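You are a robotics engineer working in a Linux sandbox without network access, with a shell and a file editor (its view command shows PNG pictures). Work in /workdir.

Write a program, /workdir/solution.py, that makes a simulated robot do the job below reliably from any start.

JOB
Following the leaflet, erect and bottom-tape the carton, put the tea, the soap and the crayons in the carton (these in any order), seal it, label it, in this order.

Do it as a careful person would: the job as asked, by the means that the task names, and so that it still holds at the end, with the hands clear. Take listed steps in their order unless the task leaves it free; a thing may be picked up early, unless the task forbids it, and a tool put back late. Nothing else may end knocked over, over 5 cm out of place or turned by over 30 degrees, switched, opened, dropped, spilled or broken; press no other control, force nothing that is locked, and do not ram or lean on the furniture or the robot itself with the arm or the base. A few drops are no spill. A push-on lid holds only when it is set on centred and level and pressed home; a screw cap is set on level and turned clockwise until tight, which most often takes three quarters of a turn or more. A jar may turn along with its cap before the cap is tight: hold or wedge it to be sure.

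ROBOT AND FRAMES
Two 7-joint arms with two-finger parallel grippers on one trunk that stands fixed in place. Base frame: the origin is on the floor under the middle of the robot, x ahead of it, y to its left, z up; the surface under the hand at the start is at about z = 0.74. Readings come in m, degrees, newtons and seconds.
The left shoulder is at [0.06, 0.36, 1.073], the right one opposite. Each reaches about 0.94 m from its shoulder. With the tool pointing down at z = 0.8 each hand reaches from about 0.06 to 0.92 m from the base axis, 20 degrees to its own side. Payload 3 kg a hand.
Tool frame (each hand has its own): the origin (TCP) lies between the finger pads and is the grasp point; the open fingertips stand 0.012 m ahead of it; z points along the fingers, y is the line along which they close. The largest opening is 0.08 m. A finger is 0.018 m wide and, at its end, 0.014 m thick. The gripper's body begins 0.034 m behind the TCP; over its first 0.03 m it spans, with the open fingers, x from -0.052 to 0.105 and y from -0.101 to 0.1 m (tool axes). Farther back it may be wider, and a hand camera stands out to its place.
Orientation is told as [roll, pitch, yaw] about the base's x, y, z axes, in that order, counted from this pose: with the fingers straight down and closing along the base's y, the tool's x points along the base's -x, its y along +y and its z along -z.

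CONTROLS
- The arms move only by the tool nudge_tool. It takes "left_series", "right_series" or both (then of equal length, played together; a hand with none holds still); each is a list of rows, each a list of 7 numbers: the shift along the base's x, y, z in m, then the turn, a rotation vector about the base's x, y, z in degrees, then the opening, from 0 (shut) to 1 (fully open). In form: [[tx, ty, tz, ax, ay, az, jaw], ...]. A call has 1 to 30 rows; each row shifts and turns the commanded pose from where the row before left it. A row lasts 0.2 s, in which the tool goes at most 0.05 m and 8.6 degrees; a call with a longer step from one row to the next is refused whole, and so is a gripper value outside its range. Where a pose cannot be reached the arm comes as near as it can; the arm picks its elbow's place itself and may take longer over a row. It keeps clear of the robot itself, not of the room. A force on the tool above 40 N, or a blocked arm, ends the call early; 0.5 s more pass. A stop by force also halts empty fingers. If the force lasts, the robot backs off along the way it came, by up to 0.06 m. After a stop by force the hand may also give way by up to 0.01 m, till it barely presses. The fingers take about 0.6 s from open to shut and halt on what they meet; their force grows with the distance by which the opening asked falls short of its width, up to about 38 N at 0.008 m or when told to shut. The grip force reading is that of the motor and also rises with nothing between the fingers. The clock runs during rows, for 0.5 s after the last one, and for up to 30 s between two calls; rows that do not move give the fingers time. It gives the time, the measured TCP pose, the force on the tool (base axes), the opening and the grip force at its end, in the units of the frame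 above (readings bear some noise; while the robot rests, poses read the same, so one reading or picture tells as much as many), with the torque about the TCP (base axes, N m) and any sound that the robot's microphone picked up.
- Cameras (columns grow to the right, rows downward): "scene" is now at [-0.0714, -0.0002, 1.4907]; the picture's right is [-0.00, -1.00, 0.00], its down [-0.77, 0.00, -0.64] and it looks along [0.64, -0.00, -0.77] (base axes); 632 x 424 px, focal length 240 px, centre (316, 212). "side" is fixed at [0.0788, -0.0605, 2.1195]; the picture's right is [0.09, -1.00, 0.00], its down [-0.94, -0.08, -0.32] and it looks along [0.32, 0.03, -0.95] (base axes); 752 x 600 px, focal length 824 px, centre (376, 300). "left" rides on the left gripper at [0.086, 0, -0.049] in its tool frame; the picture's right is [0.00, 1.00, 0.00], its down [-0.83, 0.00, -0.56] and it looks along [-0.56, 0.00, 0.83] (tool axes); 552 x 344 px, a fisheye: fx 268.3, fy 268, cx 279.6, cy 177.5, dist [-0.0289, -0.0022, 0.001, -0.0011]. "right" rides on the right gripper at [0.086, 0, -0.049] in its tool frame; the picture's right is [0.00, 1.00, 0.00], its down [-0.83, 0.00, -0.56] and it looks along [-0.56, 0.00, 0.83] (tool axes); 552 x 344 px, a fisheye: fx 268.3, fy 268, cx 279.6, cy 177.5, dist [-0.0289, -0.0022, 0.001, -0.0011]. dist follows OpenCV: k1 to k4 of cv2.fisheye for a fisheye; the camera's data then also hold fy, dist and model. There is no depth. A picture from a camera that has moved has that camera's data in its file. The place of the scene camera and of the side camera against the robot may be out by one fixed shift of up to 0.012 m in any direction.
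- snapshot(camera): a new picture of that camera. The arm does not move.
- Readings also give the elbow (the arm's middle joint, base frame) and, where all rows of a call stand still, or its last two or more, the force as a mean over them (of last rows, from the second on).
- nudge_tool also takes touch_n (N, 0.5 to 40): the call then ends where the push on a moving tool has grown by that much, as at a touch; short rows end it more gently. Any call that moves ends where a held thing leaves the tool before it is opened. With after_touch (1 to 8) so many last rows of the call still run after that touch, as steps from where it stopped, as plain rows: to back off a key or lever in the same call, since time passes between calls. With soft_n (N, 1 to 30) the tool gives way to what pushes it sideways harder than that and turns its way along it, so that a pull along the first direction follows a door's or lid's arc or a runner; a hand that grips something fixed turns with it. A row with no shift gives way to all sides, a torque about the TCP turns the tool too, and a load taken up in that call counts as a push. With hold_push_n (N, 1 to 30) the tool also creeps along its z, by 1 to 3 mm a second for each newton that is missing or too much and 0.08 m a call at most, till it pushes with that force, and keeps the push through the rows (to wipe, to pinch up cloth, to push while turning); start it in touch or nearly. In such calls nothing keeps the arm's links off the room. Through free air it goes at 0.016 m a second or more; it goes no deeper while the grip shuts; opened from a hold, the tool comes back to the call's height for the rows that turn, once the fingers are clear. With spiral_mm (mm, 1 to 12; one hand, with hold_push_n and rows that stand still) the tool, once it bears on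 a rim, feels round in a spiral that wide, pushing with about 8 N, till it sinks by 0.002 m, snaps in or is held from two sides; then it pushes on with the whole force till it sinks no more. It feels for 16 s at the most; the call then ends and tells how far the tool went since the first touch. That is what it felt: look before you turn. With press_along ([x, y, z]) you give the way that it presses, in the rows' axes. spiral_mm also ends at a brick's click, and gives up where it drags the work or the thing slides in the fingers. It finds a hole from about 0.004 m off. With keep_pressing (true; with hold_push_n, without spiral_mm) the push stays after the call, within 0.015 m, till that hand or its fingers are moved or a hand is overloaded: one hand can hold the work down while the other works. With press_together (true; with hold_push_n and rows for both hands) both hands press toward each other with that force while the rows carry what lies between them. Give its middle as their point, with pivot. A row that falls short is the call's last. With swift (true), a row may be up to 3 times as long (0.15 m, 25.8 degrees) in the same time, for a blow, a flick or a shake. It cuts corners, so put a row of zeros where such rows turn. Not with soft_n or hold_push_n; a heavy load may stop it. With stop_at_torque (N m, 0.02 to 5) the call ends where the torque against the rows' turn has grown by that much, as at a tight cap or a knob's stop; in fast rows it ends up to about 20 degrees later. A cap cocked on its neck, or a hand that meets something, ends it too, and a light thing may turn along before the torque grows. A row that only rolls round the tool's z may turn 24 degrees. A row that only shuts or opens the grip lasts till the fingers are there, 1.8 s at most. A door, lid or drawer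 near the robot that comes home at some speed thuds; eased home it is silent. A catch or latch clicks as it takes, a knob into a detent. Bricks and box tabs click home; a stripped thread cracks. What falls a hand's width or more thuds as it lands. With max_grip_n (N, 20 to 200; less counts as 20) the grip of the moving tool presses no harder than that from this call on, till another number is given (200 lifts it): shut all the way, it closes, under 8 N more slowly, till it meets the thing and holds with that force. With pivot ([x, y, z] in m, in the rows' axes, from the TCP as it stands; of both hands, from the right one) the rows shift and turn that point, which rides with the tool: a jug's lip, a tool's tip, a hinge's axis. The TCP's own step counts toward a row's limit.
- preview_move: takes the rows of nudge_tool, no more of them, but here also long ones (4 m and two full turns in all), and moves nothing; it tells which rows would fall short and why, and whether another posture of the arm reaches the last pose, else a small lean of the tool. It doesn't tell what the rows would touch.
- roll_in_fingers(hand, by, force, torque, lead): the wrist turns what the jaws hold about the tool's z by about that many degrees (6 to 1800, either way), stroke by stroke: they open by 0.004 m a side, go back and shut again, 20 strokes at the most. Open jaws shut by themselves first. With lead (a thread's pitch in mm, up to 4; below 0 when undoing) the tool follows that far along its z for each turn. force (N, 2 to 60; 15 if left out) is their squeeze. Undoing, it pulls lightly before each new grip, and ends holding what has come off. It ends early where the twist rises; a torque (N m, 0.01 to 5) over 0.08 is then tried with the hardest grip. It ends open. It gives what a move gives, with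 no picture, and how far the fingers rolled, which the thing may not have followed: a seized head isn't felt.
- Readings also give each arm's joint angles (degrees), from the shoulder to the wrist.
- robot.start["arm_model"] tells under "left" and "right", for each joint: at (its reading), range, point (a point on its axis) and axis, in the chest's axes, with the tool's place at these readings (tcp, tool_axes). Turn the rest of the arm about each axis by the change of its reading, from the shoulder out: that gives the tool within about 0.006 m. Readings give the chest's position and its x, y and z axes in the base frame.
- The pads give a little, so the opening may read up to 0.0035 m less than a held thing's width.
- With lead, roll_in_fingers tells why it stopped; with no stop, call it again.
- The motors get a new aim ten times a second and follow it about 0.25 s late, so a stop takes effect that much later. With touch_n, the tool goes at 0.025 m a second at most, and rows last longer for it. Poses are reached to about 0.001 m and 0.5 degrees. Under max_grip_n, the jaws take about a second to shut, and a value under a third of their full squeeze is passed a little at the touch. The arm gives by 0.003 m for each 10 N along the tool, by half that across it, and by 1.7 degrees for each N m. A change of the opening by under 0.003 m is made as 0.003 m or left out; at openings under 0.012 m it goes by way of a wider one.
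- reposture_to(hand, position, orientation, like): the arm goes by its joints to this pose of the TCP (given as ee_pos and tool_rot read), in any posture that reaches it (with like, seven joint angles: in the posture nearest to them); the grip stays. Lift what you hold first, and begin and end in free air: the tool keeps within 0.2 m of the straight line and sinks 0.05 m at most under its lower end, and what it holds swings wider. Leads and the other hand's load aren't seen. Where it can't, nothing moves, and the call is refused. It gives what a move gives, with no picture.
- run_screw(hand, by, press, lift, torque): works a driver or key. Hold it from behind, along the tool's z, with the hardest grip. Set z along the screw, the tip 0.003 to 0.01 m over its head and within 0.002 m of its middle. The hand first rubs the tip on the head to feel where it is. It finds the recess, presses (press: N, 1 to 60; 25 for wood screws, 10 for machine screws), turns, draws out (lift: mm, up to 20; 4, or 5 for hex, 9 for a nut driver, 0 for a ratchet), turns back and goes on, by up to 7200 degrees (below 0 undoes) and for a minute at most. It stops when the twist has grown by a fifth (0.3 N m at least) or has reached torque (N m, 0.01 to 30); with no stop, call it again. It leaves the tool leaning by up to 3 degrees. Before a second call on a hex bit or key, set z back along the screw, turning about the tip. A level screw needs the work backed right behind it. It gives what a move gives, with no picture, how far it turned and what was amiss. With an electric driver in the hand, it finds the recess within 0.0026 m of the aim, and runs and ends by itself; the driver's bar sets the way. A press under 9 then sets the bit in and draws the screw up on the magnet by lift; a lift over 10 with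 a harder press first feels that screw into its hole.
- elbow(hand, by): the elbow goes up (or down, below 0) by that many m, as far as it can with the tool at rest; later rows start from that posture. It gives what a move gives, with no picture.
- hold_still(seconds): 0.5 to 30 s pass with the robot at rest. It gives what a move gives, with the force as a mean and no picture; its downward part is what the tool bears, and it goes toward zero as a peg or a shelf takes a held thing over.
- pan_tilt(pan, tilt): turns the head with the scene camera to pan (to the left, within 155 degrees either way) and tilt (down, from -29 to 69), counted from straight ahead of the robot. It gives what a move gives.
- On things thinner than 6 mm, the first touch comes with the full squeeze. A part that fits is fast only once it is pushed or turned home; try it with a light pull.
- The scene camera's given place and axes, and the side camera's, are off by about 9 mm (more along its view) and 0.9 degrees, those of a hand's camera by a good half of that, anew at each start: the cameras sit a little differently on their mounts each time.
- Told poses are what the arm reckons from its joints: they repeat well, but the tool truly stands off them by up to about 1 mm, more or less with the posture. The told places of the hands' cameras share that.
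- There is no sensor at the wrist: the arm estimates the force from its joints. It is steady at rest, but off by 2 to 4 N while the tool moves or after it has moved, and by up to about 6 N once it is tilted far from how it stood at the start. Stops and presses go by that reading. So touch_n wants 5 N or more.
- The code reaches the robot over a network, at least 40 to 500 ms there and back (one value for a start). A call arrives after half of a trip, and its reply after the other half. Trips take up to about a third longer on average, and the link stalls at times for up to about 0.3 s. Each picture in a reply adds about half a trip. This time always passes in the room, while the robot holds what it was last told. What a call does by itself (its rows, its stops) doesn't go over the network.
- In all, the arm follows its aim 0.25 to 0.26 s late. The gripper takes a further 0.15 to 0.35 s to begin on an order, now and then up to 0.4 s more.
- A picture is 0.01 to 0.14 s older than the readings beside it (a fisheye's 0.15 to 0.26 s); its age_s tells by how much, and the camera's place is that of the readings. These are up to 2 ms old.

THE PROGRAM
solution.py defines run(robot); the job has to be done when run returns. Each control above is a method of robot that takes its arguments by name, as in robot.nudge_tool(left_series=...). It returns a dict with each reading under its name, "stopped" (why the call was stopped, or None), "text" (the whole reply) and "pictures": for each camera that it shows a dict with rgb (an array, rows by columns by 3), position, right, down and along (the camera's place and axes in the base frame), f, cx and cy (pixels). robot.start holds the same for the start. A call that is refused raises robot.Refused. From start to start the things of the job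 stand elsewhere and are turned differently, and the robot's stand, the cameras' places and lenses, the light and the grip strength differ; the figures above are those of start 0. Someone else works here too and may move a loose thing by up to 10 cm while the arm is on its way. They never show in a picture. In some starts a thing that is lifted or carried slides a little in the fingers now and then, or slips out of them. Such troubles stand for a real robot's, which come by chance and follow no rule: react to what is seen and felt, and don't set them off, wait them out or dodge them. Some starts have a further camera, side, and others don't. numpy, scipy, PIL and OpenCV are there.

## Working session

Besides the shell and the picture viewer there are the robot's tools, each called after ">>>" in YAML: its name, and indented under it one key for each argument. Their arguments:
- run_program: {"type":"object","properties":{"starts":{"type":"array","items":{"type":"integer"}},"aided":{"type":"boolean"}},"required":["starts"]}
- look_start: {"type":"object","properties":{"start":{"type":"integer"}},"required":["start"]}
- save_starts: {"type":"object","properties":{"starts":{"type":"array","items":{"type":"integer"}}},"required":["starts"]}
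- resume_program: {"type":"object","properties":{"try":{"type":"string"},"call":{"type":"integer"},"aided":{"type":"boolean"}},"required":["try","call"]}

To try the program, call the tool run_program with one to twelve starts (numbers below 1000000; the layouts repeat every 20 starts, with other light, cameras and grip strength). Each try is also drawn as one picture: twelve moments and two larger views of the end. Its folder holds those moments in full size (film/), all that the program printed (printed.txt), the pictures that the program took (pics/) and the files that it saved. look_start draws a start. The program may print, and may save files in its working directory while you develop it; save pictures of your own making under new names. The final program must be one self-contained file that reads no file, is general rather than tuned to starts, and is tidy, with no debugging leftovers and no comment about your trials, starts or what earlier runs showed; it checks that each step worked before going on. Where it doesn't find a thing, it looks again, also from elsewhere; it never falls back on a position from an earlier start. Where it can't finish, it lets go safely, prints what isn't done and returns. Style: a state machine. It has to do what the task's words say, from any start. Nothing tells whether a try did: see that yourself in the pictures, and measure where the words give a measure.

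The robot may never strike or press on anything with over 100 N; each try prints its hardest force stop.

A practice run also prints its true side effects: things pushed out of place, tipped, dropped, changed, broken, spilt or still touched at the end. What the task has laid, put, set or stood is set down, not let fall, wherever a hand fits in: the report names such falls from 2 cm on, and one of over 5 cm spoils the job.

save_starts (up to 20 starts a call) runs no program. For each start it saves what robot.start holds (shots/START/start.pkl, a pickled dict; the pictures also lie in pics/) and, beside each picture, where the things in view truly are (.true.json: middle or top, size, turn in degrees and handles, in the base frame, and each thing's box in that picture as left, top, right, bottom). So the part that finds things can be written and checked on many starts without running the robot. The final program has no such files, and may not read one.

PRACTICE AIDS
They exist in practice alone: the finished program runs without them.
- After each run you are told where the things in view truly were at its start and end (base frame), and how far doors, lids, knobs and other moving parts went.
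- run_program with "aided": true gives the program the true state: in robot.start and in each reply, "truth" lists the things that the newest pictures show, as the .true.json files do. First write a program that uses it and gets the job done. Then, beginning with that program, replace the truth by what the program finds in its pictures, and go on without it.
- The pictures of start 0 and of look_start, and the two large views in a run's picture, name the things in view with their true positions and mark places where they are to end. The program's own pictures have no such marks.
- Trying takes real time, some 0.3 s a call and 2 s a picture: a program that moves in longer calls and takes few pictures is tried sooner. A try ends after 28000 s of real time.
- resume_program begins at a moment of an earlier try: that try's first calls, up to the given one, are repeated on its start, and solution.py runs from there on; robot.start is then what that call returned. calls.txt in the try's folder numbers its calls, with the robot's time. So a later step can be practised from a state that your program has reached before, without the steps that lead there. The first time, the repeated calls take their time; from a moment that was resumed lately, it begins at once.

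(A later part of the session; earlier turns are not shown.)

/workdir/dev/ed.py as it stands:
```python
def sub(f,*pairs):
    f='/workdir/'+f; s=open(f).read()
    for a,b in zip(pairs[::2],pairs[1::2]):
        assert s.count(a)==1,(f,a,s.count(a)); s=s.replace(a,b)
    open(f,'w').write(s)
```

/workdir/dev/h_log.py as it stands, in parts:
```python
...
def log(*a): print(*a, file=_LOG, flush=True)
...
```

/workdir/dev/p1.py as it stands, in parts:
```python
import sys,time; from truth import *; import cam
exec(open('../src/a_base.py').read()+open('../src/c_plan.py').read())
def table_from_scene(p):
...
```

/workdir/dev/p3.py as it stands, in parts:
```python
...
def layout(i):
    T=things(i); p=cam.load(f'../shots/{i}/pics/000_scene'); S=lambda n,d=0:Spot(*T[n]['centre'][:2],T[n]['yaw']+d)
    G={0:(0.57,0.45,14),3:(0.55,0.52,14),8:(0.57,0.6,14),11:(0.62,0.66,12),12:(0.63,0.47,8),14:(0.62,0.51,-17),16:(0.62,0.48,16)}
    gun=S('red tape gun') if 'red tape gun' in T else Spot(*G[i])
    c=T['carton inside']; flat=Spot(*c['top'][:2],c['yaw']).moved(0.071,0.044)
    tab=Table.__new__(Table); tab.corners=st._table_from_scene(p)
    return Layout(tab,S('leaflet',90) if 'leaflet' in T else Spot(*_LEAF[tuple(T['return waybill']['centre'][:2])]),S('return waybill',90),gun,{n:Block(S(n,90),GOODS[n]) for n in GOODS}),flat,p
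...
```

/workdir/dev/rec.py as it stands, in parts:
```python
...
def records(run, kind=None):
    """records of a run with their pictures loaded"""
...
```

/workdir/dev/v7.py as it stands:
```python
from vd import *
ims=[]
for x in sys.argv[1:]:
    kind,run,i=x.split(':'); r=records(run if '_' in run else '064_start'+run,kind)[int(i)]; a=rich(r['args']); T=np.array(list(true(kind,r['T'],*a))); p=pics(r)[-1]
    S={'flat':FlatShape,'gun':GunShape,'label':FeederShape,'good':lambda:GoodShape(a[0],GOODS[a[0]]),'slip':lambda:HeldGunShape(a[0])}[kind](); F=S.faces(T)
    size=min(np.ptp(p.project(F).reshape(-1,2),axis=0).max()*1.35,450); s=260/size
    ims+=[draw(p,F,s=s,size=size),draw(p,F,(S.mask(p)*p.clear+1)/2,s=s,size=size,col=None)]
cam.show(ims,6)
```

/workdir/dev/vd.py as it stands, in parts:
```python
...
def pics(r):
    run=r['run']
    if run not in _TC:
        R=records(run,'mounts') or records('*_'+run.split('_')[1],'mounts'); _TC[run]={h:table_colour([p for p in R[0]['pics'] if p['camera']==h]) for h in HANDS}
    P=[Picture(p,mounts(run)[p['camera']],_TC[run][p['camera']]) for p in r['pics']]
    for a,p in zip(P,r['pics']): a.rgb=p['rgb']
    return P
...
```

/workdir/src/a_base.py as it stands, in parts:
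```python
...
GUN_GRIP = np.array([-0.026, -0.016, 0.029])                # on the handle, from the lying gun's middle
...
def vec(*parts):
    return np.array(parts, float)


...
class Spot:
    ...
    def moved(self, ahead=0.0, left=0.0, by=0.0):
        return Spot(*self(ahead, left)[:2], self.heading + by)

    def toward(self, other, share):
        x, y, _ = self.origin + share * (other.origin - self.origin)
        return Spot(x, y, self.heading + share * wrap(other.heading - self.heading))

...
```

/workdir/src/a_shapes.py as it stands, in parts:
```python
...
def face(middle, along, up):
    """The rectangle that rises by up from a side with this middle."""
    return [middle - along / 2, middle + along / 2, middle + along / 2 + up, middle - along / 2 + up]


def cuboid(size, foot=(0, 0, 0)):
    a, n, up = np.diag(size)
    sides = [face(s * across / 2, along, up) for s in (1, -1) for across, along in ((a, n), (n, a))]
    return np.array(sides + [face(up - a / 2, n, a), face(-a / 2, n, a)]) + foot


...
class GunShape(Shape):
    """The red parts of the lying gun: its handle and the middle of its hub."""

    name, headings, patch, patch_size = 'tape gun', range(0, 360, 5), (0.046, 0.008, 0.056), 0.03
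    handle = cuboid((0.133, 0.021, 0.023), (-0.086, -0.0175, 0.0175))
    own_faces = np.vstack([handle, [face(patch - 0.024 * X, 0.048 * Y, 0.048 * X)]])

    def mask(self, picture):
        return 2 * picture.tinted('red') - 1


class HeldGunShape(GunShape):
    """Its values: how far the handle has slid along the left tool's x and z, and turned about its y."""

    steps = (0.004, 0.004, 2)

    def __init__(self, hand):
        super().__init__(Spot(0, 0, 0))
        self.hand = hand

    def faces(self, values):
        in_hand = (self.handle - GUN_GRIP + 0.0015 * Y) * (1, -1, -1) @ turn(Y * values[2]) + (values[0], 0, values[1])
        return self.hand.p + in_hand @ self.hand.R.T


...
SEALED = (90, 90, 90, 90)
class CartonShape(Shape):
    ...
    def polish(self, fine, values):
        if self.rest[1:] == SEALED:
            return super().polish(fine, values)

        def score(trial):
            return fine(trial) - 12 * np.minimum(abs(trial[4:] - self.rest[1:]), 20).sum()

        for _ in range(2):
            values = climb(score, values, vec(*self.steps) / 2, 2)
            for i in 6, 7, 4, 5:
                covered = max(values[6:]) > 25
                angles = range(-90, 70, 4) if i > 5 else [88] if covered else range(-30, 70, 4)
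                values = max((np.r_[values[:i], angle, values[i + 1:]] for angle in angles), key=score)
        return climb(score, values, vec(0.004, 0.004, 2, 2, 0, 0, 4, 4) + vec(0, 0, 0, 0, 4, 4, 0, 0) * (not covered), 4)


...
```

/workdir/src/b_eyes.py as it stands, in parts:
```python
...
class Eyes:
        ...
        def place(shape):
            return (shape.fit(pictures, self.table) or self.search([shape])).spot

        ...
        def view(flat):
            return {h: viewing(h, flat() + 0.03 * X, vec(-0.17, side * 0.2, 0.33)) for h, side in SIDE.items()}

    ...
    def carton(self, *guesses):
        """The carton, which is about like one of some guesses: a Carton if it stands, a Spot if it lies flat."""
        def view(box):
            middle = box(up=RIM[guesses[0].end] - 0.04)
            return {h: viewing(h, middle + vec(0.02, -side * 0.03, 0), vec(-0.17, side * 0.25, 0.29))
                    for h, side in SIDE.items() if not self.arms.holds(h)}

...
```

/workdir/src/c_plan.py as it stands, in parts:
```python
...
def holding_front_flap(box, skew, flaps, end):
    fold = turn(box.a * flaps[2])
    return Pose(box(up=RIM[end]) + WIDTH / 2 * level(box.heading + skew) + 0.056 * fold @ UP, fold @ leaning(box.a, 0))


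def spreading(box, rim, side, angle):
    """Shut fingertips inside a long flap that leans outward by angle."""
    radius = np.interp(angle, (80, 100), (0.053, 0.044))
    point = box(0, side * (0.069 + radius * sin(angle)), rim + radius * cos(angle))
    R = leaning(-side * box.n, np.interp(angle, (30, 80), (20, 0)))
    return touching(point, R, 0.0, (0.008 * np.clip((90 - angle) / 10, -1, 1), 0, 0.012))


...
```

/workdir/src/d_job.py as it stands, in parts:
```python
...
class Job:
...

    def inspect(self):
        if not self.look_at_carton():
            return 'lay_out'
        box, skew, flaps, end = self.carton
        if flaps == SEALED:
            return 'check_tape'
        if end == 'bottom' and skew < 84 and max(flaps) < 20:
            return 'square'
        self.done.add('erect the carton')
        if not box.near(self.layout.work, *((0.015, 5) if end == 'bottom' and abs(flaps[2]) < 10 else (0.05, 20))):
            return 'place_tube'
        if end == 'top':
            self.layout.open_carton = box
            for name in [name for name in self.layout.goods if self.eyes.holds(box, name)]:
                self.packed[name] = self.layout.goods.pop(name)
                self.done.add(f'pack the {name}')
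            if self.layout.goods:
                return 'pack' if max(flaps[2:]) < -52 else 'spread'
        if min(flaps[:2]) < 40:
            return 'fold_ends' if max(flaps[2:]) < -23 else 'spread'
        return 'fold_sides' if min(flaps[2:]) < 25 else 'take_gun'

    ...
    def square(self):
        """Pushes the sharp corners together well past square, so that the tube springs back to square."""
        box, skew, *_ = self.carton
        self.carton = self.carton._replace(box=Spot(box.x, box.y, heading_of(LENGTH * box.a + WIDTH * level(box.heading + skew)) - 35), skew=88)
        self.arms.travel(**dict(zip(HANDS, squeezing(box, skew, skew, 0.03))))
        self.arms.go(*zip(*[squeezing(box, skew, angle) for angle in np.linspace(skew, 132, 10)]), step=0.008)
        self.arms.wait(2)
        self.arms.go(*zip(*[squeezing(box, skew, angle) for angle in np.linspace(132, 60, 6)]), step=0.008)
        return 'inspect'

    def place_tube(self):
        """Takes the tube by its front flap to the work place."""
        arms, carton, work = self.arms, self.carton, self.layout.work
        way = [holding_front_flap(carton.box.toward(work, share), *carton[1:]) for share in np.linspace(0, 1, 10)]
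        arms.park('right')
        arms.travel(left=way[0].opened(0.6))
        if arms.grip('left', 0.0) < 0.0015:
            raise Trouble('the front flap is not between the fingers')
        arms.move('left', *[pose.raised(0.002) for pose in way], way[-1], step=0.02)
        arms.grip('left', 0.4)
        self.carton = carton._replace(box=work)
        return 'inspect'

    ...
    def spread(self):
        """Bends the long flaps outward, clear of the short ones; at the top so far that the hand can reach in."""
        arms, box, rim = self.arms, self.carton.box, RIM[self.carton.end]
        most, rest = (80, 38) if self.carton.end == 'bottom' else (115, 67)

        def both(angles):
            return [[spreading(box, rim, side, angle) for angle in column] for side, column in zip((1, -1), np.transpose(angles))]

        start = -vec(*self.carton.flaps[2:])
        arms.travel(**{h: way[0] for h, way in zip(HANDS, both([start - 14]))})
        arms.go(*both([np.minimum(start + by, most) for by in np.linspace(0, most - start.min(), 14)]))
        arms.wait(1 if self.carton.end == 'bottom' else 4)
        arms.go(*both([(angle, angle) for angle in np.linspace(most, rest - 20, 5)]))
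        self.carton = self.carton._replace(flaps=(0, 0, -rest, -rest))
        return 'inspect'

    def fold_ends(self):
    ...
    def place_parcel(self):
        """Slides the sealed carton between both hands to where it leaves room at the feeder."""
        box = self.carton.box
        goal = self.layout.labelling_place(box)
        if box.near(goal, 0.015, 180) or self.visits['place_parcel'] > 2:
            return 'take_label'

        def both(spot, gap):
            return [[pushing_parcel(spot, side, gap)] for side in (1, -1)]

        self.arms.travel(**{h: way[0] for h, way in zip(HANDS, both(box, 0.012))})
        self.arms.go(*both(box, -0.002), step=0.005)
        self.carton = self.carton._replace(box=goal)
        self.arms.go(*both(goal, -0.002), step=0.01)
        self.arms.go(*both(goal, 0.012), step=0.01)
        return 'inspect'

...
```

>>> run_program:
  starts: [40,41,44,51]
  aided: true

```text
start 40: the program ran to its end; ended at 1818 s after 818 calls; force stops 0; side effects: none; picture: runs/068_start40/film.png
truly, at the start (base frame, m): tea middle [0.581, -0.371, 0.77], turned 52.0 degrees; carton inside top [0.425, 0.201, 0.813], turned -102.0 degrees; soap middle [0.509, -0.199, 0.757], turned 20.0 degrees; crayons middle [0.409, -0.327, 0.754], turned -161.0 degrees; return waybill middle [0.69, -0.245, 0.815], turned -68.0 degrees; leaflet middle [0.843, 0.19, 0.873], turned -89.0 degrees; carton left top flap middle [0.556, 0.205, 0.748], turned to 0.0 degrees (shut 90.0, open 0.0); carton front top flap middle [0.553, 0.174, 0.742], turned to 0.0 degrees (shut 90.0, open 0.0); carton left wall middle [0.475, 0.221, 0.748], turned to 2.0 degrees (shut 90.0, open 0.0); carton back top flap middle [0.525,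 0.037, 0.751], turned to 0.0 degrees (shut 90.0, open 0.0); red tape gun middle [0.545, 0.414, 0.769], turned 2.0 degrees; carton right top flap middle [0.515, 0.009, 0.744], turned to -0.0 degrees (shut 90.0, open 0.0); label feeder middle [0.714, -0.235, 0.777], turned -68.0 degrees; carton back wall middle [0.44, 0.055, 0.751], turned to 178.0 degrees (shut 90.0, open 0.0); carton left bottom flap middle [0.394, 0.238, 0.748], turned to 0.0 degrees (shut 90.0, open 0.0); carton front bottom flap middle [0.384, 0.21, 0.742], turned to 0.0 degrees (shut 90.0, open 0.0)
truly, at the end (base frame, m): carton middle [0.502, 0.025, 0.861], turned -174.0 degrees; tea middle [0.581, -0.371, 0.77], turned 52.0 degrees; carton inside top [0.508, -0.047, 0.906], turned -174.0 degrees; soap middle [0.74, -0.39, 0.757], turned 1.0 degrees; crayons middle [0.409, -0.327, 0.754], turned -161.0 degrees; return waybill middle [0.69, -0.245, 0.815], turned -68.0 degrees; carton back bottom flap middle [0.506, -0.083, 0.912], turned to 90.3 degrees (shut 90.0, open 0.0); carton right bottom flap middle [0.44, -0.055, 0.908], turned to 90.0 degrees (shut 90.0, open 0.0); carton back wall middle [0.51, -0.119, 0.861], turned to 92.4 degrees (shut 90.0, open 0.0); carton left bottom flap middle [0.571, -0.039, 0.908], turned to 90.0 degrees (shut 90.0, open 0.0); carton front bottom flap middle [0.505, -0.011, 0.912], turned to 90.3 degrees (shut 90.0, open 0.0); carton right wall middle [0.404, -0.057, 0.861], turned to 87.6 degrees (shut 90.0, open 0.0); carton left wall middle [0.607, -0.037, 0.861], turned to 87.6 degrees (shut 90.0, open 0.0); carton back top flap middle [0.51, -0.119, 0.775], turned to 0.4 degrees (shut 90.0, open 0.0)
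truly, parts that move: carton left top flap turns from 90 (shut) to 0 (open) degrees: 0 at the start, -1 to 0 on the way, -0.6 at the end; carton front top flap turns from 90 (shut) to 0 (open) degrees: 0 at the start, 0 to 2.9 on the way, 1 at the end; carton left wall turns from 90 (shut) to 0 (open) degrees: 2 at the start, 2 to 134.8 on the way, 87.6 at the end; carton back top flap turns from 90 (shut) to 0 (open) degrees: 0 at the start, -0.6 to 6.1 on the way, 0.4 at the end; carton right top flap turns from 90 (shut) to 0 (open) degrees: -0 at the start, -0 to 0.2 on the way, 0.1 at the end; carton back wall turns from 90 (shut) to 0 (open) degrees: 178 at the start, 45.2 to 178 on the way, 92.4 at the end; carton left bottom flap turns from 90 (shut) to 0 (open) degrees: 0 at the start, 0 to 110.3 on the way, 90 at the end; carton front bottom flap turns from 90 (shut) to 0 (open) degrees: 0 at the start, -78 to 90.9 on the way, 90.3 at the end
tape: there is nothing under the left hand
Not done: tape the bottom, pack the tea, pack the soap, pack the crayons, tape the top, label the carton

start 41: the program ran to its end; ended at 1647 s after 878 calls; force stops 1, the hardest at 44 N; side effects: none; picture: runs/068_start41/film.png
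truly, at the start (base frame, m): tea middle [0.42, -0.2, 0.77], turned -17.0 degrees; carton inside top [0.413, 0.143, 0.813], turned -105.0 degrees; soap middle [0.334, -0.178, 0.757], turned 11.0 degrees; crayons middle [0.365, -0.383, 0.754], turned 88.0 degrees; return waybill middle [0.541, -0.239, 0.815], turned -119.0 degrees; label feeder middle [0.564, -0.252, 0.777], turned -119.0 degrees; carton left top flap middle [0.544, 0.139, 0.748], turned to 0.0 degrees (shut 90.0, open 0.0); carton front top flap middle [0.54, 0.109, 0.742], turned to 0.0 degrees (shut 90.0, open 0.0); carton left wall middle [0.464, 0.161, 0.748], turned to 2.0 degrees (shut 90.0, open 0.0); leaflet middle [0.765, 0.065, 0.873], turned -88.0 degrees; carton left bottom flap middle [0.385, 0.182, 0.748], turned to 0.0 degrees (shut 90.0, open 0.0); carton back top flap middle [0.504, -0.026, 0.751], turned to 0.0 degrees (shut 90.0, open 0.0); carton front bottom flap middle [0.373, 0.154, 0.742], turned to 0.0 degrees (shut 90.0, open 0.0); carton back wall middle [0.42, -0.004, 0.751], turned to 178.0 degrees (shut 90.0, open 0.0); carton right top flap middle [0.492, -0.054, 0.744], turned to -0.0 degrees (shut 90.0, open 0.0); red tape gun middle [0.485, 0.408, 0.769], turned 4.0 degrees
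truly, at the end (base frame, m): carton middle [0.364, 0.023, 0.861], turned -171.0 degrees; tea middle [0.511, -0.37, 0.77], turned -29.0 degrees; carton inside top [0.375, -0.048, 0.906], turned -171.0 degrees; soap middle [0.64, -0.39, 0.757], turned 30.0 degrees; crayons middle [0.365, -0.383, 0.754], turned 88.0 degrees; return waybill middle [0.541, -0.239, 0.815], turned -119.0 degrees; carton back bottom flap middle [0.375, -0.085, 0.912], turned to 90.3 degrees (shut 90.0, open 0.0); carton back wall middle [0.38, -0.12, 0.861], turned to 92.6 degrees (shut 90.0, open 0.0); carton left bottom flap middle [0.437, -0.037, 0.908], turned to 90.0 degrees (shut 90.0, open 0.0); carton right bottom flap middle [0.307, -0.061, 0.908], turned to 90.0 degrees (shut 90.0, open 0.0); carton front bottom flap middle [0.369, -0.013, 0.912], turned to 90.3 degrees (shut 90.0, open 0.0); carton left wall middle [0.473, -0.033, 0.861], turned to 87.4 degrees (shut 90.0, open 0.0); label feeder middle [0.564, -0.252, 0.777], turned -119.0 degrees; red tape gun middle [0.505, 0.434, 0.769], turned 3.0 degrees; carton right wall middle [0.271, -0.065, 0.861], turned to 87.4 degrees (shut 90.0, open 0.0); carton back top flap middle [0.38, -0.119, 0.775], turned to 1.3 degrees (shut 90.0, open 0.0)
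truly, parts that move: carton left top flap turns from 90 (shut) to 0 (open) degrees: 0 at the start, -1.4 to 0 on the way, -0.8 at the end; carton front top flap turns from 90 (shut) to 0 (open) degrees: 0 at the start, 0 to 3.2 on the way, 0.9 at the end; carton left wall turns from 90 (shut) to 0 (open) degrees: 2 at the start, 2 to 134.7 on the way, 87.4 at the end; carton left bottom flap turns from 90 (shut) to 0 (open) degrees: 0 at the start, 0 to 114.3 on the way, 90 at the end; carton back top flap turns from 90 (shut) to 0 (open) degrees: 0 at the start, -0.2 to 5.5 on the way, 1.3 at the end; carton front bottom flap turns from 90 (shut) to 0 (open) degrees: 0 at the start, -75.2 to 91 on the way, 90.3 at the end; carton back wall turns from 90 (shut) to 0 (open) degrees: 178 at the start, 45.3 to 178 on the way, 92.6 at the end; carton right top flap turns from 90 (shut) to 0 (open) degrees: -0 at the start, -0 to 0.2 on the way, 0.1 at the end
tape: stopped in row 2 (left hand): the force on the tool passed its limit at 44 N (the readings are from after the stop); the commanded pose is now the measured one
Not done: tape the bottom, pack the tea, pack the soap, pack the crayons, tape the top, label the carton

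start 44: the program ran to its end; ended at 660 s after 383 calls; force stops 1, the hardest at 40 N; side effects: none; picture: runs/068_start44/film.png
truly, at the start (base frame, m): carton middle [0.559, 0.389, 0.742], turned 0.0 degrees; tea middle [0.534, 0.15, 0.77], turned 125.0 degrees; carton inside top [0.559, 0.345, 0.813], turned 0.0 degrees; soap middle [0.57, 0.039, 0.757], turned -109.0 degrees; crayons middle [0.454, -0.15, 0.754], turned 48.0 degrees; return waybill middle [0.602, -0.144, 0.815], turned -65.0 degrees; carton left top flap middle [0.528, 0.472, 0.748], turned to 0.0 degrees (shut 90.0, open 0.0); carton front top flap middle [0.558, 0.476, 0.742], turned to 0.0 degrees (shut 90.0, open 0.0); carton left wall middle [0.528, 0.389, 0.748], turned to 2.0 degrees (shut 90.0, open 0.0); carton left bottom flap middle [0.529, 0.307, 0.748], turned to 0.0 degrees (shut 90.0, open 0.0); label feeder middle [0.626, -0.133, 0.777], turned -65.0 degrees; carton front bottom flap middle [0.559, 0.303, 0.742], turned to 0.0 degrees (shut 90.0, open 0.0); carton back top flap middle [0.698, 0.477, 0.751], turned to 0.0 degrees (shut 90.0, open 0.0); red tape gun middle [0.648, 0.632, 0.769], turned 2.0 degrees; carton back wall middle [0.698, 0.39, 0.751], turned to 178.0 degrees (shut 90.0, open 0.0); carton back bottom flap middle [0.699, 0.304, 0.751], turned to 0.0 degrees (shut 90.0, open 0.0)
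truly, at the end (base frame, m): carton middle [0.526, 0.219, 0.861], turned 170.0 degrees; tea middle [0.752, -0.23, 0.77], turned 90.0 degrees; carton inside top [0.514, 0.149, 0.906], turned 170.0 degrees; soap middle [0.541, -0.238, 0.757], turned -89.0 degrees; crayons middle [0.454, -0.15, 0.754], turned 48.0 degrees; return waybill middle [0.602, -0.144, 0.815], turned -65.0 degrees; carton front bottom flap middle [0.527, 0.222, 0.948], turned to -3.8 degrees (shut 90.0, open 0.0); carton back bottom flap middle [0.479, 0.06, 0.94], turned to -39.8 degrees (shut 90.0, open 0.0)
truly, parts that move: carton left top flap turns from 90 (shut) to 0 (open) degrees: 0 at the start, -0.7 to 0 on the way, -0.7 at the end; carton front top flap turns from 90 (shut) to 0 (open) degrees: 0 at the start, 0 to 4.9 on the way, 0.8 at the end; carton left wall turns from 90 (shut) to 0 (open) degrees: 2 at the start, 2 to 134.4 on the way, 82.1 at the end; carton left bottom flap turns from 90 (shut) to 0 (open) degrees: 0 at the start, 0 to 0 on the way, 0 at the end; carton front bottom flap turns from 90 (shut) to 0 (open) degrees: 0 at the start, -6.2 to 0.2 on the way, -3.8 at the end; carton back top flap turns from 90 (shut) to 0 (open) degrees: 0 at the start, -1.2 to 4.8 on the way, 1.6 at the end; carton back wall turns from 90 (shut) to 0 (open) degrees: 178 at the start, 45.6 to 178 on the way, 97.9 at the end; carton back bottom flap turns from 90 (shut) to 0 (open) degrees: 0 at the start, -62.8 to 0 on the way, -39.8 at the end
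spread: stopped in row 14 (left hand): the force on the tool passed its limit at 40 N (the readings are from after the stop); the commanded pose is now the measured one
square: the left hand cannot reach its pose
square: the left hand cannot reach its pose
square: the left hand cannot reach its pose
square: the left hand cannot reach its pose
square: the left hand cannot reach its pose
square: the left hand cannot reach its pose
square: the left hand cannot reach its pose
square: the left hand cannot reach its pose
Not done: tape the bottom, pack the tea, pack the soap, pack the crayons, tape the top, label the carton

start 51: the program ran to its end; ended at 772 s after 450 calls; force stops 0; side effects: none; picture: runs/068_start51/film.png
truly, at the start (base frame, m): tea middle [0.57, 0.043, 0.77], turned 74.0 degrees; carton inside top [0.509, 0.436, 0.813], turned -124.0 degrees; soap middle [0.445, -0.042, 0.757], turned -42.0 degrees; crayons middle [0.564, -0.207, 0.754], turned -105.0 degrees; return waybill middle [0.586, -0.089, 0.815], turned -92.0 degrees; label feeder middle [0.613, -0.089, 0.777], turned -92.0 degrees; carton back bottom flap middle [0.396, 0.344, 0.751], turned to 0.0 degrees (shut 90.0, open 0.0); carton right bottom flap middle [0.382, 0.317, 0.744], turned to -0.0 degrees (shut 90.0, open 0.0); carton front bottom flap middle [0.474, 0.46, 0.742], turned to 0.0 degrees (shut 90.0, open 0.0); carton back wall middle [0.467, 0.295, 0.751], turned to 178.0 degrees (shut 90.0, open 0.0); carton left bottom flap middle [0.494, 0.482, 0.748], turned to 0.0 degrees (shut 90.0, open 0.0); carton right wall middle [0.45, 0.27, 0.744], turned to 2.0 degrees (shut 90.0, open 0.0); carton left wall middle [0.563, 0.436, 0.748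], turned to 2.0 degrees (shut 90.0, open 0.0); carton back top flap middle [0.539, 0.247, 0.751], turned to 0.0 degrees (shut 90.0, open 0.0); carton right top flap middle [0.519, 0.224, 0.744], turned to -0.0 degrees (shut 90.0, open 0.0); carton front top flap middle [0.617, 0.363, 0.742], turned to 0.0 degrees (shut 90.0, open 0.0)
truly, at the end (base frame, m): carton middle [0.474, 0.355, 0.861], turned 170.0 degrees; tea middle [0.45, -0.15, 0.77], turned 90.0 degrees; carton inside top [0.461, 0.285, 0.906], turned 170.0 degrees; soap middle [0.72, -0.209, 0.757], turned 0.0 degrees; crayons middle [0.564, -0.207, 0.754], turned -105.0 degrees; return waybill middle [0.586, -0.089, 0.815], turned -92.0 degrees; carton front bottom flap middle [0.474, 0.356, 0.947], turned to -0.6 degrees (shut 90.0, open 0.0); carton right bottom flap middle [0.357, 0.304, 0.944], turned to 1.4 degrees (shut 90.0, open 0.0); carton left bottom flap middle [0.556, 0.268, 0.944], turned to 0.5 degrees (shut 90.0, open 0.0); red tape gun middle [0.583, 0.619, 0.769], turned -3.0 degrees; carton right wall middle [0.356, 0.304, 0.861], turned to 86.2 degrees (shut 90.0, open 0.0); carton left wall middle [0.556, 0.267, 0.861], turned to 86.2 degrees (shut 90.0, open 0.0)
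truly, parts that move: carton back bottom flap turns from 90 (shut) to 0 (open) degrees: 0 at the start, -62.8 to 0 on the way, -42.1 at the end; carton right bottom flap turns from 90 (shut) to 0 (open) degrees: -0 at the start, -0 to 1.5 on the way, 1.4 at the end; carton front bottom flap turns from 90 (shut) to 0 (open) degrees: 0 at the start, -1.7 to 15.5 on the way, -0.6 at the end; carton back wall turns from 90 (shut) to 0 (open) degrees: 178 at the start, 45.6 to 178 on the way, 93.8 at the end; carton left bottom flap turns from 90 (shut) to 0 (open) degrees: 0 at the start, 0 to 0.5 on the way, 0.5 at the end; carton right wall turns from 90 (shut) to 0 (open) degrees: 2 at the start, 2 to 134.4 on the way, 86.2 at the end; carton left wall turns from 90 (shut) to 0 (open) degrees: 2 at the start, 2 to 134.4 on the way, 86.2 at the end; carton back top flap turns from 90 (shut) to 0 (open) degrees: 0 at the start, -1.5 to 5.1 on the way, -0.4 at the end
square: the right hand cannot reach its pose
square: the right hand cannot reach its pose
square: the right hand cannot reach its pose
square: the left hand cannot reach its pose
Not done: tape the bottom, pack the tea, pack the soap, pack the crayons, tape the top, label the carton
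```

```bash
cd /workdir; for s in 40 41; do grep -m1 'see slip' runs/068_start$s/log.txt; grep -m3 'share taped' runs/068_start$s/log.txt | tr '\n' ' '; tail -1 runs/068_start$s/log.txt; done; bash T 068 | head -3; grep '^==' runs/068_start40/log.txt | awk '{print $2}' | tr '\n' ' ' | cut -c1-520; echo; for s in 44 51; do grep -E '^== (sq|pl|spr)|see carton' runs/068_start$s/log.txt | head -10 | cut -c1-150; done
```

```text
   see slip  2.8 0.0 0.0  err 0.4 -1.0 0.0 (0.67, 0.56, 5690, True)
real 1759 cpu 121
   see slip  -13 0.2 1.2  ERR -14 -0.2 -0.1 (0.66, 0.52, 5020, True)
real 1725 cpu 125
068_start40 @200  2.8 0.0 0.0  err 0.4 -1.0 0.0 (0.67, 0.56, 5690, True) | 0,1,-3 w21.8  | -10,0,-1 w25.0 rr | -1,1,-3 w21.8  | p-1,1,-3  | p-1,2,-3  | p-3,1,3 r | p-4,1,7  | -2,0,6 w21.8 r | -1,1,8 w21.8 rrrr | -1,0,5 w22.1 rr | 4,0,-2 w28.1 rr | 4,1,-3 w28.1 r | 4,1,-3 w28.1 S | -1,1,-2 w25.2 
068_start40 @270  1.6 0.1 0.3  err -0.8 -0.4 -0.1 (0.66, 0.54, 5503, True) | -1,1,-2 w21.8  | -9,1,-3 w25.0 rr | 0,1,-2 w21.8  | p-1,1,-2  | p-1,2,-1 r | p-2,2,4  | p-2,2,4  | p-2,2,6  | -2,0,6 w22.1 r | -1,2,11 w21.8 rrrr | -3,0,6 w22.1 rr | 2,1,-3 w28.1 rr | 2,0,-3 w28.1 r | 4,0,-3 w28.1 S | -1,1,-3 w25.7 
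068_start40 @341  4.6 0.2 0.1  err 1.8 -0.7 0.1 (0.66, 0.57, 5837, True) | -1,2,-3 w21.8  | -6,0,2 w24.7 rr | -1,0,-3 w21.8  | p-1,0,-3  | p-1,1,-3  | p-1,0,-3  | p-4,0,4  | p-4,0,7  | -1,1,6 w21.8 r | -2,1,9 w21.8 rrrrr | -2,1,6 w22.1 rr | 4,1,-3 w27.8 rr | 4,2,-3 w28.1 r | 4,0,-2 w28.1 S | 0,1,-3 w25.5 
survey make_room make_room lay_out lay_out stand_up inspect square inspect place_tube inspect spread inspect fold_ends inspect fold_ends inspect fold_sides inspect take_gun tape return_gun check_gun inspect take_gun tape return_gun check_gun inspect take_gun tape return_gun check_gun inspect take_gun tape return_gun check_gun inspect take_gun tape recover return_gun check_gun inspect take_gun tape return_gun check_gun inspect take_gun tape return_gun check_gun inspect take_gun tape return_gun check_gun inspect take

   see carton  500 145 73 37 0.0 0.0 1.5 -26  err -0.7 0.4 0.2 0.2 0.0 0.0 1.4 0.7 (0.91, 0.46, 51807, True) (0.56, 0.07, 17267, False)
== square @135
   see carton  500 147 52 92 0.0 4.5 0.0 -28  err -0.9 1.2 0.4 -0.9 0.0 4.5 -0.1 -0.8 (0.93, 0.47, 64034, True)
== place_tube @148
   see carton  503 151 -10 86 -1.5 2.5 -2.5 -26  err 1.2 -0.5 -0.1 -0.7 -1.5 2.5 -2.6 1.2 (0.92, 0.42, 61724, True)
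== spread @162
   see carton  510 198 -10 85 -1.0 2.0 -6.5 -38  err 0.8 0.6 -0.1 -0.5 -1.0 2.0 -1.2 0.0 (0.91, 0.39, 56791, True) (0.9, 0.42, 59197, True)
== place_tube @181
   see carton  510 151 -10 85 -1.0 2.5 -7.0 -38  err 0.5 1.1 0.1 -0.7 -1.0 2.5 -1.0 -0.1 (0.91, 0.44, 60428, True)
== spread @195
   see carton  458 195 74 38 -0.5 0.0 -0.5 -26  err -0.6 0.7 0.4 -0.1 -0.5 0.0 -0.6 0.4 (0.93, 0.43, 49015, True) (0.41, 0.09, 12861, False)
== square @115
   see carton  458 195 53 93 0.5 -1.0 0.0 -28  err -1.0 1.1 0.2 -0.8 0.5 -1.0 -0.1 -0.6 (0.94, 0.42, 62120, True)
== place_tube @128
   see carton  443 249 -9.0 87 0.0 1.0 -2.0 -17  ERR -0.8 -1.0 0.9 -1.0 0.0 1.0 -1.9 10 (0.92, 0.41, 59231, True)
== spread @142
   see carton  450 297 -10 87 0.0 1.0 1.5 -38  err 0.3 1.9 -0.7 0.7 0.0 1.0 0.6 -1.1 (0.87, 0.39, 55811, True) (0.89, 0.45, 57929, True)
== place_tube @161
   see carton  448 251 -10 84 -0.5 1.0 4.0 -36  err 0.6 0.6 -0.1 -0.3 -0.5 1.0 2.4 -0.1 (0.89, 0.4, 57055, True)
== spread @175
```

```bash
cd /workdir && Q=1 bash L 068_start44 160 174 | cut -c1-150; Q=1 bash L 064_start24 | grep -A9 -m1 '== spread' | cut -c1-150; grep 'see carton' runs/064_start24/log.txt | head -5 | cut -c1-130;  grep 'see carton' runs/068_start40/log.txt | head -4 | cut -c1-100
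```

```text
/workdir/runs/068_start44
160 snapshots+4 hold_ t284 L F2,2,-1 w79.9 q5,-32,0,142,12,68,-53 R F2,0,0 w79.9 q44,-14,0,129,4,54,-11 
   see carton  503 151 -10 86 -1.5 2.5 -2.5 -26  err 1.2 -0.5 -0.1 -0.7 -1.5 2.5 -2.6 1.2 (0.92, 0.42, 61724, True)
== spread @162
163 spread+9 repos t289 L F0,1,0 w79.9 q13,-11,0,133,23,60,-99 R F1,-1,1 w79.9 q44,-14,0,129,4,54,-11 
164 spread+9 repos t291 L F0,0,0 w79.9 q13,-11,0,133,23,59,-99 R F1,1,0 w79.9 q46,4,-2,118,17,42,-48 
165 spread+9 t292 L F0,1,1 w0.0 q14,-4,0,139,27,47,-105 R F0,1,0 w0.0 q45,11,0,123,22,30,-54 
166 spread+10 t296 L F-9,3,32 w0.0 q12,-1,0,141,0,40,-87 R F1,2,-1 w0.0 q48,15,-5,119,2,44,-38 
167 spread+11 hold_ t298 L F-7,2,31 w0.0 q12,-1,0,141,0,40,-87 R F1,1,-1 w0.0 q48,15,-5,119,2,44,-38 
168 spread+12 t300 L F1,0,0 w0.0 q12,-4,-1,139,26,48,-108 R F0,1,1 w0.0 q43,10,0,124,23,30,-54 
== inspect @168
169 snapshots+3 t301 L F1,0,-1 w0.0 q11,-11,-2,133,22,61,-101 R F0,1,-2 w0.0 q42,3,0,119,18,42,-48 
170 snapshots+3 repos t303 L F2,-1,-1 w0.0 q5,-32,0,142,12,68,-54 R F1,0,-1 w0.0 q42,3,0,119,18,42,-48 
171 snapshots+3 repos t305 L F0,0,0 w0.0 q5,-32,0,142,12,68,-54 R F0,1,-1 w0.0 q45,-15,0,129,4,54,-10 
172 snapshots+3 t306 L F0,0,0 w79.9 q5,-32,0,142,12,68,-54 R F1,1,0 w79.9 q45,-15,0,130,4,54,-10 
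173 snapshots+4 hold_ t308 L F0,0,0 w79.9 q5,-32,0,142,12,68,-54 R F0,1,-1 w79.9 q45,-15,0,130,4,54,-10 
== spread @84
85 spread+9 t197 L F-1,0,0 w0.0 q13,-4,3,140,28,45,-103 R F0,-1,2 w0.0 q28,8,15,128,19,29,-52 
86 spread+10 t201 L F0,2,8 w0.0 q10,-1,4,142,0,38,-85 R F0,-2,6 w0.0 q32,12,10,123,-3,43,-34 
87 spread+11 hold_ t202 L F0,2,7 w0.0 q10,-1,4,142,0,38,-85 R F0,-2,6 w0.0 q32,12,10,123,-3,43,-34 
88 spread+12 t204 L F-1,2,-1 w0.0 q11,-5,1,140,28,46,-106 R F2,-2,2 w0.0 q26,8,16,128,20,29,-53 
89 pictures_from+3 t207 L F-1,0,0 w79.6 q-1,-45,9,151,17,66,-55 R F2,-2,2 w80.0 q24,-21,19,133,11,54,-18 
   see carton ((0.493, 0.141) heading -9.9, 86.8, (0.0, 0.0, -39.7, -45.1), 'bottom')
== fold_ends @91
92 fold_ends+9 t212 L F-1,0,0 w79.6 q-21,-13,-1,116,4,95,-24 R F2,2,3 w0.0 q31,17,28,107,-10,56,-15 
93 fold_ends+10 t218 R F-1,0,4 w0.0 q29,27,24,102,-13,53,-19 
   see carton ((0.498, 0.133) heading 72.2, 36.6, (0.0, 0.0, 0.1, -26.8), 'bottom')
   see carton ((0.497, 0.134) heading 51.0, 94.3, (0.0, 0.0, 0.1, -26.8), 'bottom')
   see carton ((0.492, 0.132) heading -9.9, 87.7, (0.0, 0.0, 0.1, -26.8), 'bottom')
   see carton ((0.493, 0.141) heading -9.9, 86.8, (0.0, 0.0, -39.7, -45.1), 'bottom')
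   see carton ((0.497, 0.143) heading -9.3, 87.3, (54.5, 0.0, -39.6, -45.0), 'bottom')
   see carton  470 -44 73 39 1.5 0.5 -1.0 -30  err -1.9 -0.0 0.6 -0.2 1.5 0.5 -1.1 -1.5 (0.86, 0.44,
   see carton  471 -42 53 93 -1.0 4.5 0.5 -28  err -0.4 1.8 0.2 -1.3 -1.0 4.5 0.4 -0.5 (0.91, 0.44, 
   see carton  473 -40 0.5 87 -1.5 2.0 1.5 -28  err 0.7 0.2 0.5 -0.3 -1.5 2.0 1.1 0.5 (0.91, 0.4, 57
   see carton  473 -35 1.0 87 -1.5 2.0 -40 -44  err 0.8 1.1 0.4 -0.4 -1.5 2.0 1.4 0.7 (0.86, 0.52, 6
```

```bash
cd /workdir && python3 - <<'E'
import sys; sys.path.insert(0,'dev')
from ed import sub
sub('src/c_plan.py',"def spreading(box, rim, side, angle):","def spreading(box, rim, side, angle, lever):","(80, 100), (0.053, 0.044))","(80, 100), (lever, 0.044))")
sub('src/d_job.py',"if flaps == SEALED:","if min(flaps[2:]) > 80:",
"""        if end == 'bottom' and skew < 84 and max(flaps) < 20:
            return 'square'
""","""        if self.askew():
            return 'square' if box.heading > 35 else 'place_tube'
""",
"box, skew, flaps, end = self.carton\n        if min","box, _, flaps, end = self.carton\n        if min",
"    def inspect(self):","""    def askew(self):
        return self.carton.end == 'bottom' and self.carton.skew < 83 and max(self.carton.flaps) < 20

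    def inspect(self):""",
"""        arms, carton, work = self.arms, self.carton, self.layout.work
        way = [holding_front_flap(carton.box.toward(work, share)""","""        arms, carton = self.arms, self.carton
        goal = self.layout.stand.moved(by=52) if self.askew() else self.layout.work
        way = [holding_front_flap(carton.box.toward(goal, share)""",
"carton._replace(box=work)","carton._replace(box=goal)",
"Takes the tube by its front flap to the work place.","Takes the tube by its front flap to the work place, or back to where it can be squared.",
"""
        def both(angles):
            return [[spreading(box, rim, side, angle) for angle in column] for side, column in zip((1, -1), np.transpose(angles))]

        start = -vec(*self.carton.flaps[2:])
""","""        start = -vec(*self.carton.flaps[2:])
        levers = np.interp(start - start[::-1], (-25, 0, 25), (0.058, 0.053, 0.042))   # evens out the two pushes, or the tube would slide

        def both(angles):
            return [[spreading(box, rim, side, angle, lever) for angle in column]
                    for side, column, lever in zip((1, -1), np.transpose(angles), levers)]

""",
"np.linspace(skew, 132, 10)","np.linspace(skew, 135, 10)","np.linspace(132, 60, 6)","np.linspace(135, 60, 6)")
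sub('src/a_shapes.py',"if self.rest[1:] == SEALED:","if min(self.rest[3:]) > 80:")
E
./B resume=68_44@162 stop=fold_ends,place_tube,spread; cd dev; export OMP_NUM_THREADS=1; python3 - <<'E'
from ed import sub
sub('dev/vd.py',"R=records(run,'mounts') or","R=records(run,'mounts') or")
E
grep -h 'see slip' ../runs/068*/log.txt | awk '{printf "%s,%s,%s ",$7,$8,$9}'; python3 v7.py slip:068_start41:0 slip:068_start40:0 slip:068_start41:1
```

```text
0.4,-1.0,0.0 -0.8,-0.4,-0.1 1.8,-0.7,0.1 -0.9,-0.6,0.1 -14,-1.1,-0.5 1.4,-0.9,-0.3 1.3,-0.3,0.1 1.2,0.3,0.3 -0.1,-0.4,-0.1 -14,-0.2,-0.1 0.6,-0.1,0.1 2.2,-0.3,-0.5 1.9,-0.4,-0.0 -0.7,-0.2,0.1 1.0,-0.5,-0.1 2.0,-0.3,-0.6 1.8,0.2,-0.2 1.4,-0.2,-0.2 
```

>>> resume_program:
  try: "068_start44"
  call: 162
  aided: true

```text
start 44: the program ran to its end; ended at 304 s after 13 calls; force stops 0; side effects: none; picture: runs/069_start44/film.png
truly, at the start (base frame, m): carton middle [0.559, 0.389, 0.742], turned 0.0 degrees; tea middle [0.534, 0.15, 0.77], turned 125.0 degrees; carton inside top [0.559, 0.345, 0.813], turned 0.0 degrees; soap middle [0.57, 0.039, 0.757], turned -109.0 degrees; crayons middle [0.454, -0.15, 0.754], turned 48.0 degrees; return waybill middle [0.602, -0.144, 0.815], turned -65.0 degrees; carton left top flap middle [0.528, 0.472, 0.748], turned to 0.0 degrees (shut 90.0, open 0.0); carton front top flap middle [0.558, 0.476, 0.742], turned to 0.0 degrees (shut 90.0, open 0.0); carton left wall middle [0.528, 0.389, 0.748], turned to 2.0 degrees (shut 90.0, open 0.0); carton left bottom flap middle [0.529, 0.307, 0.748], turned to 0.0 degrees (shut 90.0, open 0.0); label feeder middle [0.626, -0.133, 0.777], turned -65.0 degrees; carton front bottom flap middle [0.559, 0.303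, 0.742], turned to 0.0 degrees (shut 90.0, open 0.0); carton back top flap middle [0.698, 0.477, 0.751], turned to 0.0 degrees (shut 90.0, open 0.0); red tape gun middle [0.648, 0.632, 0.769], turned 2.0 degrees; carton back wall middle [0.698, 0.39, 0.751], turned to 178.0 degrees (shut 90.0, open 0.0); carton back bottom flap middle [0.699, 0.304, 0.751], turned to 0.0 degrees (shut 90.0, open 0.0)
truly, at the end (base frame, m): carton middle [0.52, 0.228, 0.861], turned 170.0 degrees; tea middle [0.752, -0.23, 0.77], turned 90.0 degrees; carton inside top [0.507, 0.157, 0.906], turned 170.0 degrees; soap middle [0.541, -0.238, 0.757], turned -89.0 degrees; crayons middle [0.454, -0.15, 0.754], turned 48.0 degrees; return waybill middle [0.602, -0.144, 0.815], turned -65.0 degrees; carton front bottom flap middle [0.524, 0.251, 0.939], turned to -41.0 degrees (shut 90.0, open 0.0); carton back bottom flap middle [0.481, 0.065, 0.938], turned to -43.7 degrees (shut 90.0, open 0.0); carton right bottom flap middle [0.402, 0.177, 0.944], turned to 0.0 degrees (shut 90.0, open 0.0); carton left bottom flap middle [0.603, 0.14, 0.944], turned to 0.0 degrees (shut 90.0, open 0.0); carton right wall middle [0.402, 0.176, 0.861], turned to 85.8 degrees (shut 90.0, open 0.0); carton back wall middle [0.485, 0.089, 0.861], turned to 94.2 degrees (shut 90.0, open 0.0); carton left wall middle [0.603, 0.14, 0.861], turned to 85.8 degrees (shut 90.0, open 0.0); carton front top flap middle [0.52, 0.227, 0.775], turned to 1.4 degrees (shut 90.0, open 0.0); carton right top flap middle [0.402, 0.176, 0.779], turned to 0.3 degrees (shut 90.0, open 0.0); carton back top flap middle [0.485, 0.089, 0.775], turned to 1.0 degrees (shut 90.0, open 0.0)
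truly, parts that move: carton left top flap turns from 90 (shut) to 0 (open) degrees: 0 at the start, -0.7 to 0 on the way, -0.7 at the end; carton front top flap turns from 90 (shut) to 0 (open) degrees: 0 at the start, 0 to 2 on the way, 1.4 at the end; carton left wall turns from 90 (shut) to 0 (open) degrees: 2 at the start, 2 to 134.4 on the way, 85.8 at the end; carton left bottom flap turns from 90 (shut) to 0 (open) degrees: 0 at the start, 0 to 0 on the way, 0 at the end; carton front bottom flap turns from 90 (shut) to 0 (open) degrees: 0 at the start, -78.3 to 0.2 on the way, -41 at the end; carton back top flap turns from 90 (shut) to 0 (open) degrees: 0 at the start, -0.2 to 4.8 on the way, 1 at the end; carton back wall turns from 90 (shut) to 0 (open) degrees: 178 at the start, 45.6 to 178 on the way, 94.2 at the end; carton back bottom flap turns from 90 (shut) to 0 (open) degrees: 0 at the start, -80.9 to 0 on the way, -43.7 at the end
stopped at fold_ends
```

View /tmp/a.png

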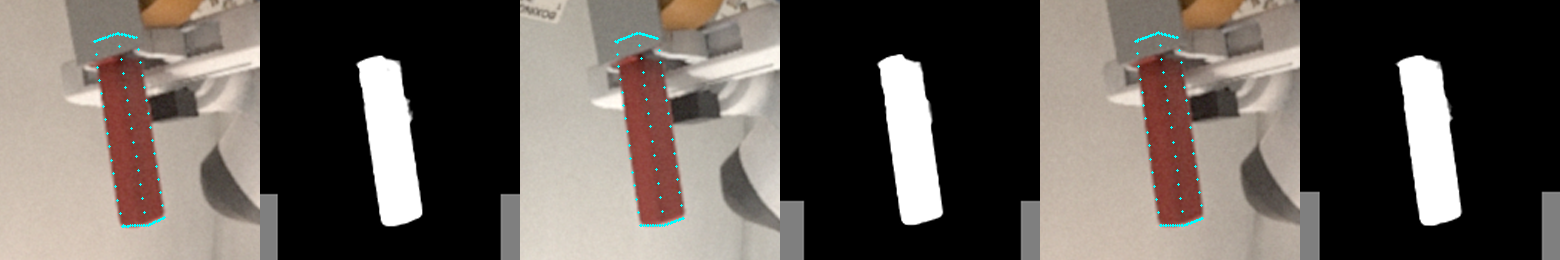

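```bash
cd /workdir && python3 - <<'E'
import sys; sys.path.insert(0,'dev')
from ed import sub
sub('src/a_shapes.py',"""    handle = cuboid((0.133, 0.021, 0.023), (-0.086, -0.0175, 0.0175))
    own_faces = np.vstack([handle, [face(""","""    own_faces = np.vstack([cuboid((0.133, 0.021, 0.023), (-0.086, -0.0175, 0.0175)), [face(""",
'''    """Its values: how far the handle has slid along the left tool's x and z, and turned about its y."""

    steps = (0.004, 0.004, 2)
''','''    """The handle, as far as the gun's frame leaves it in view. Its values: a slide along the left tool's x and z, a turn about its y."""

    steps = (0.004, 0.004, 2)
    own_faces = cuboid((0.119, 0.021, 0.023), (-0.067, 0, -0.012))
''',"(self.handle - GUN_GRIP + 0.0015 * Y) * (1, -1, -1) @ turn","self.own_faces @ turn")
E
cat > S <<'E'
#!/bin/bash
# S run : states, troubles and vision errors per start
for d in /workdir/runs/$1*; do echo "# $(basename $d) $(tail -1 $d/log.txt): $(grep '^==' $d/log.txt | grep -v 'inspect\|check_\|survey' | awk '{n=split($2,a,"_"); printf "%s ", substr(a[1],1,n>1?1:3) substr(a[2],1,3)}')"; awk '/^[0-9]+ /{n=$1} /ERR|FAILED|^!!|REFUSED xx/{print "  " n, $0} /share (taped|labelled|gun_in|flat_in)/{s=s" "substr($2,1,1) sprintf("%d",$4*100)} /share holds/&&$4>0.003{s=s" "substr($3,1,2) sprintf("%d",$4*100)} END{print "  " s}' $d/log.txt | cut -c1-170; done
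E
./B
```

```text
(no output)
```

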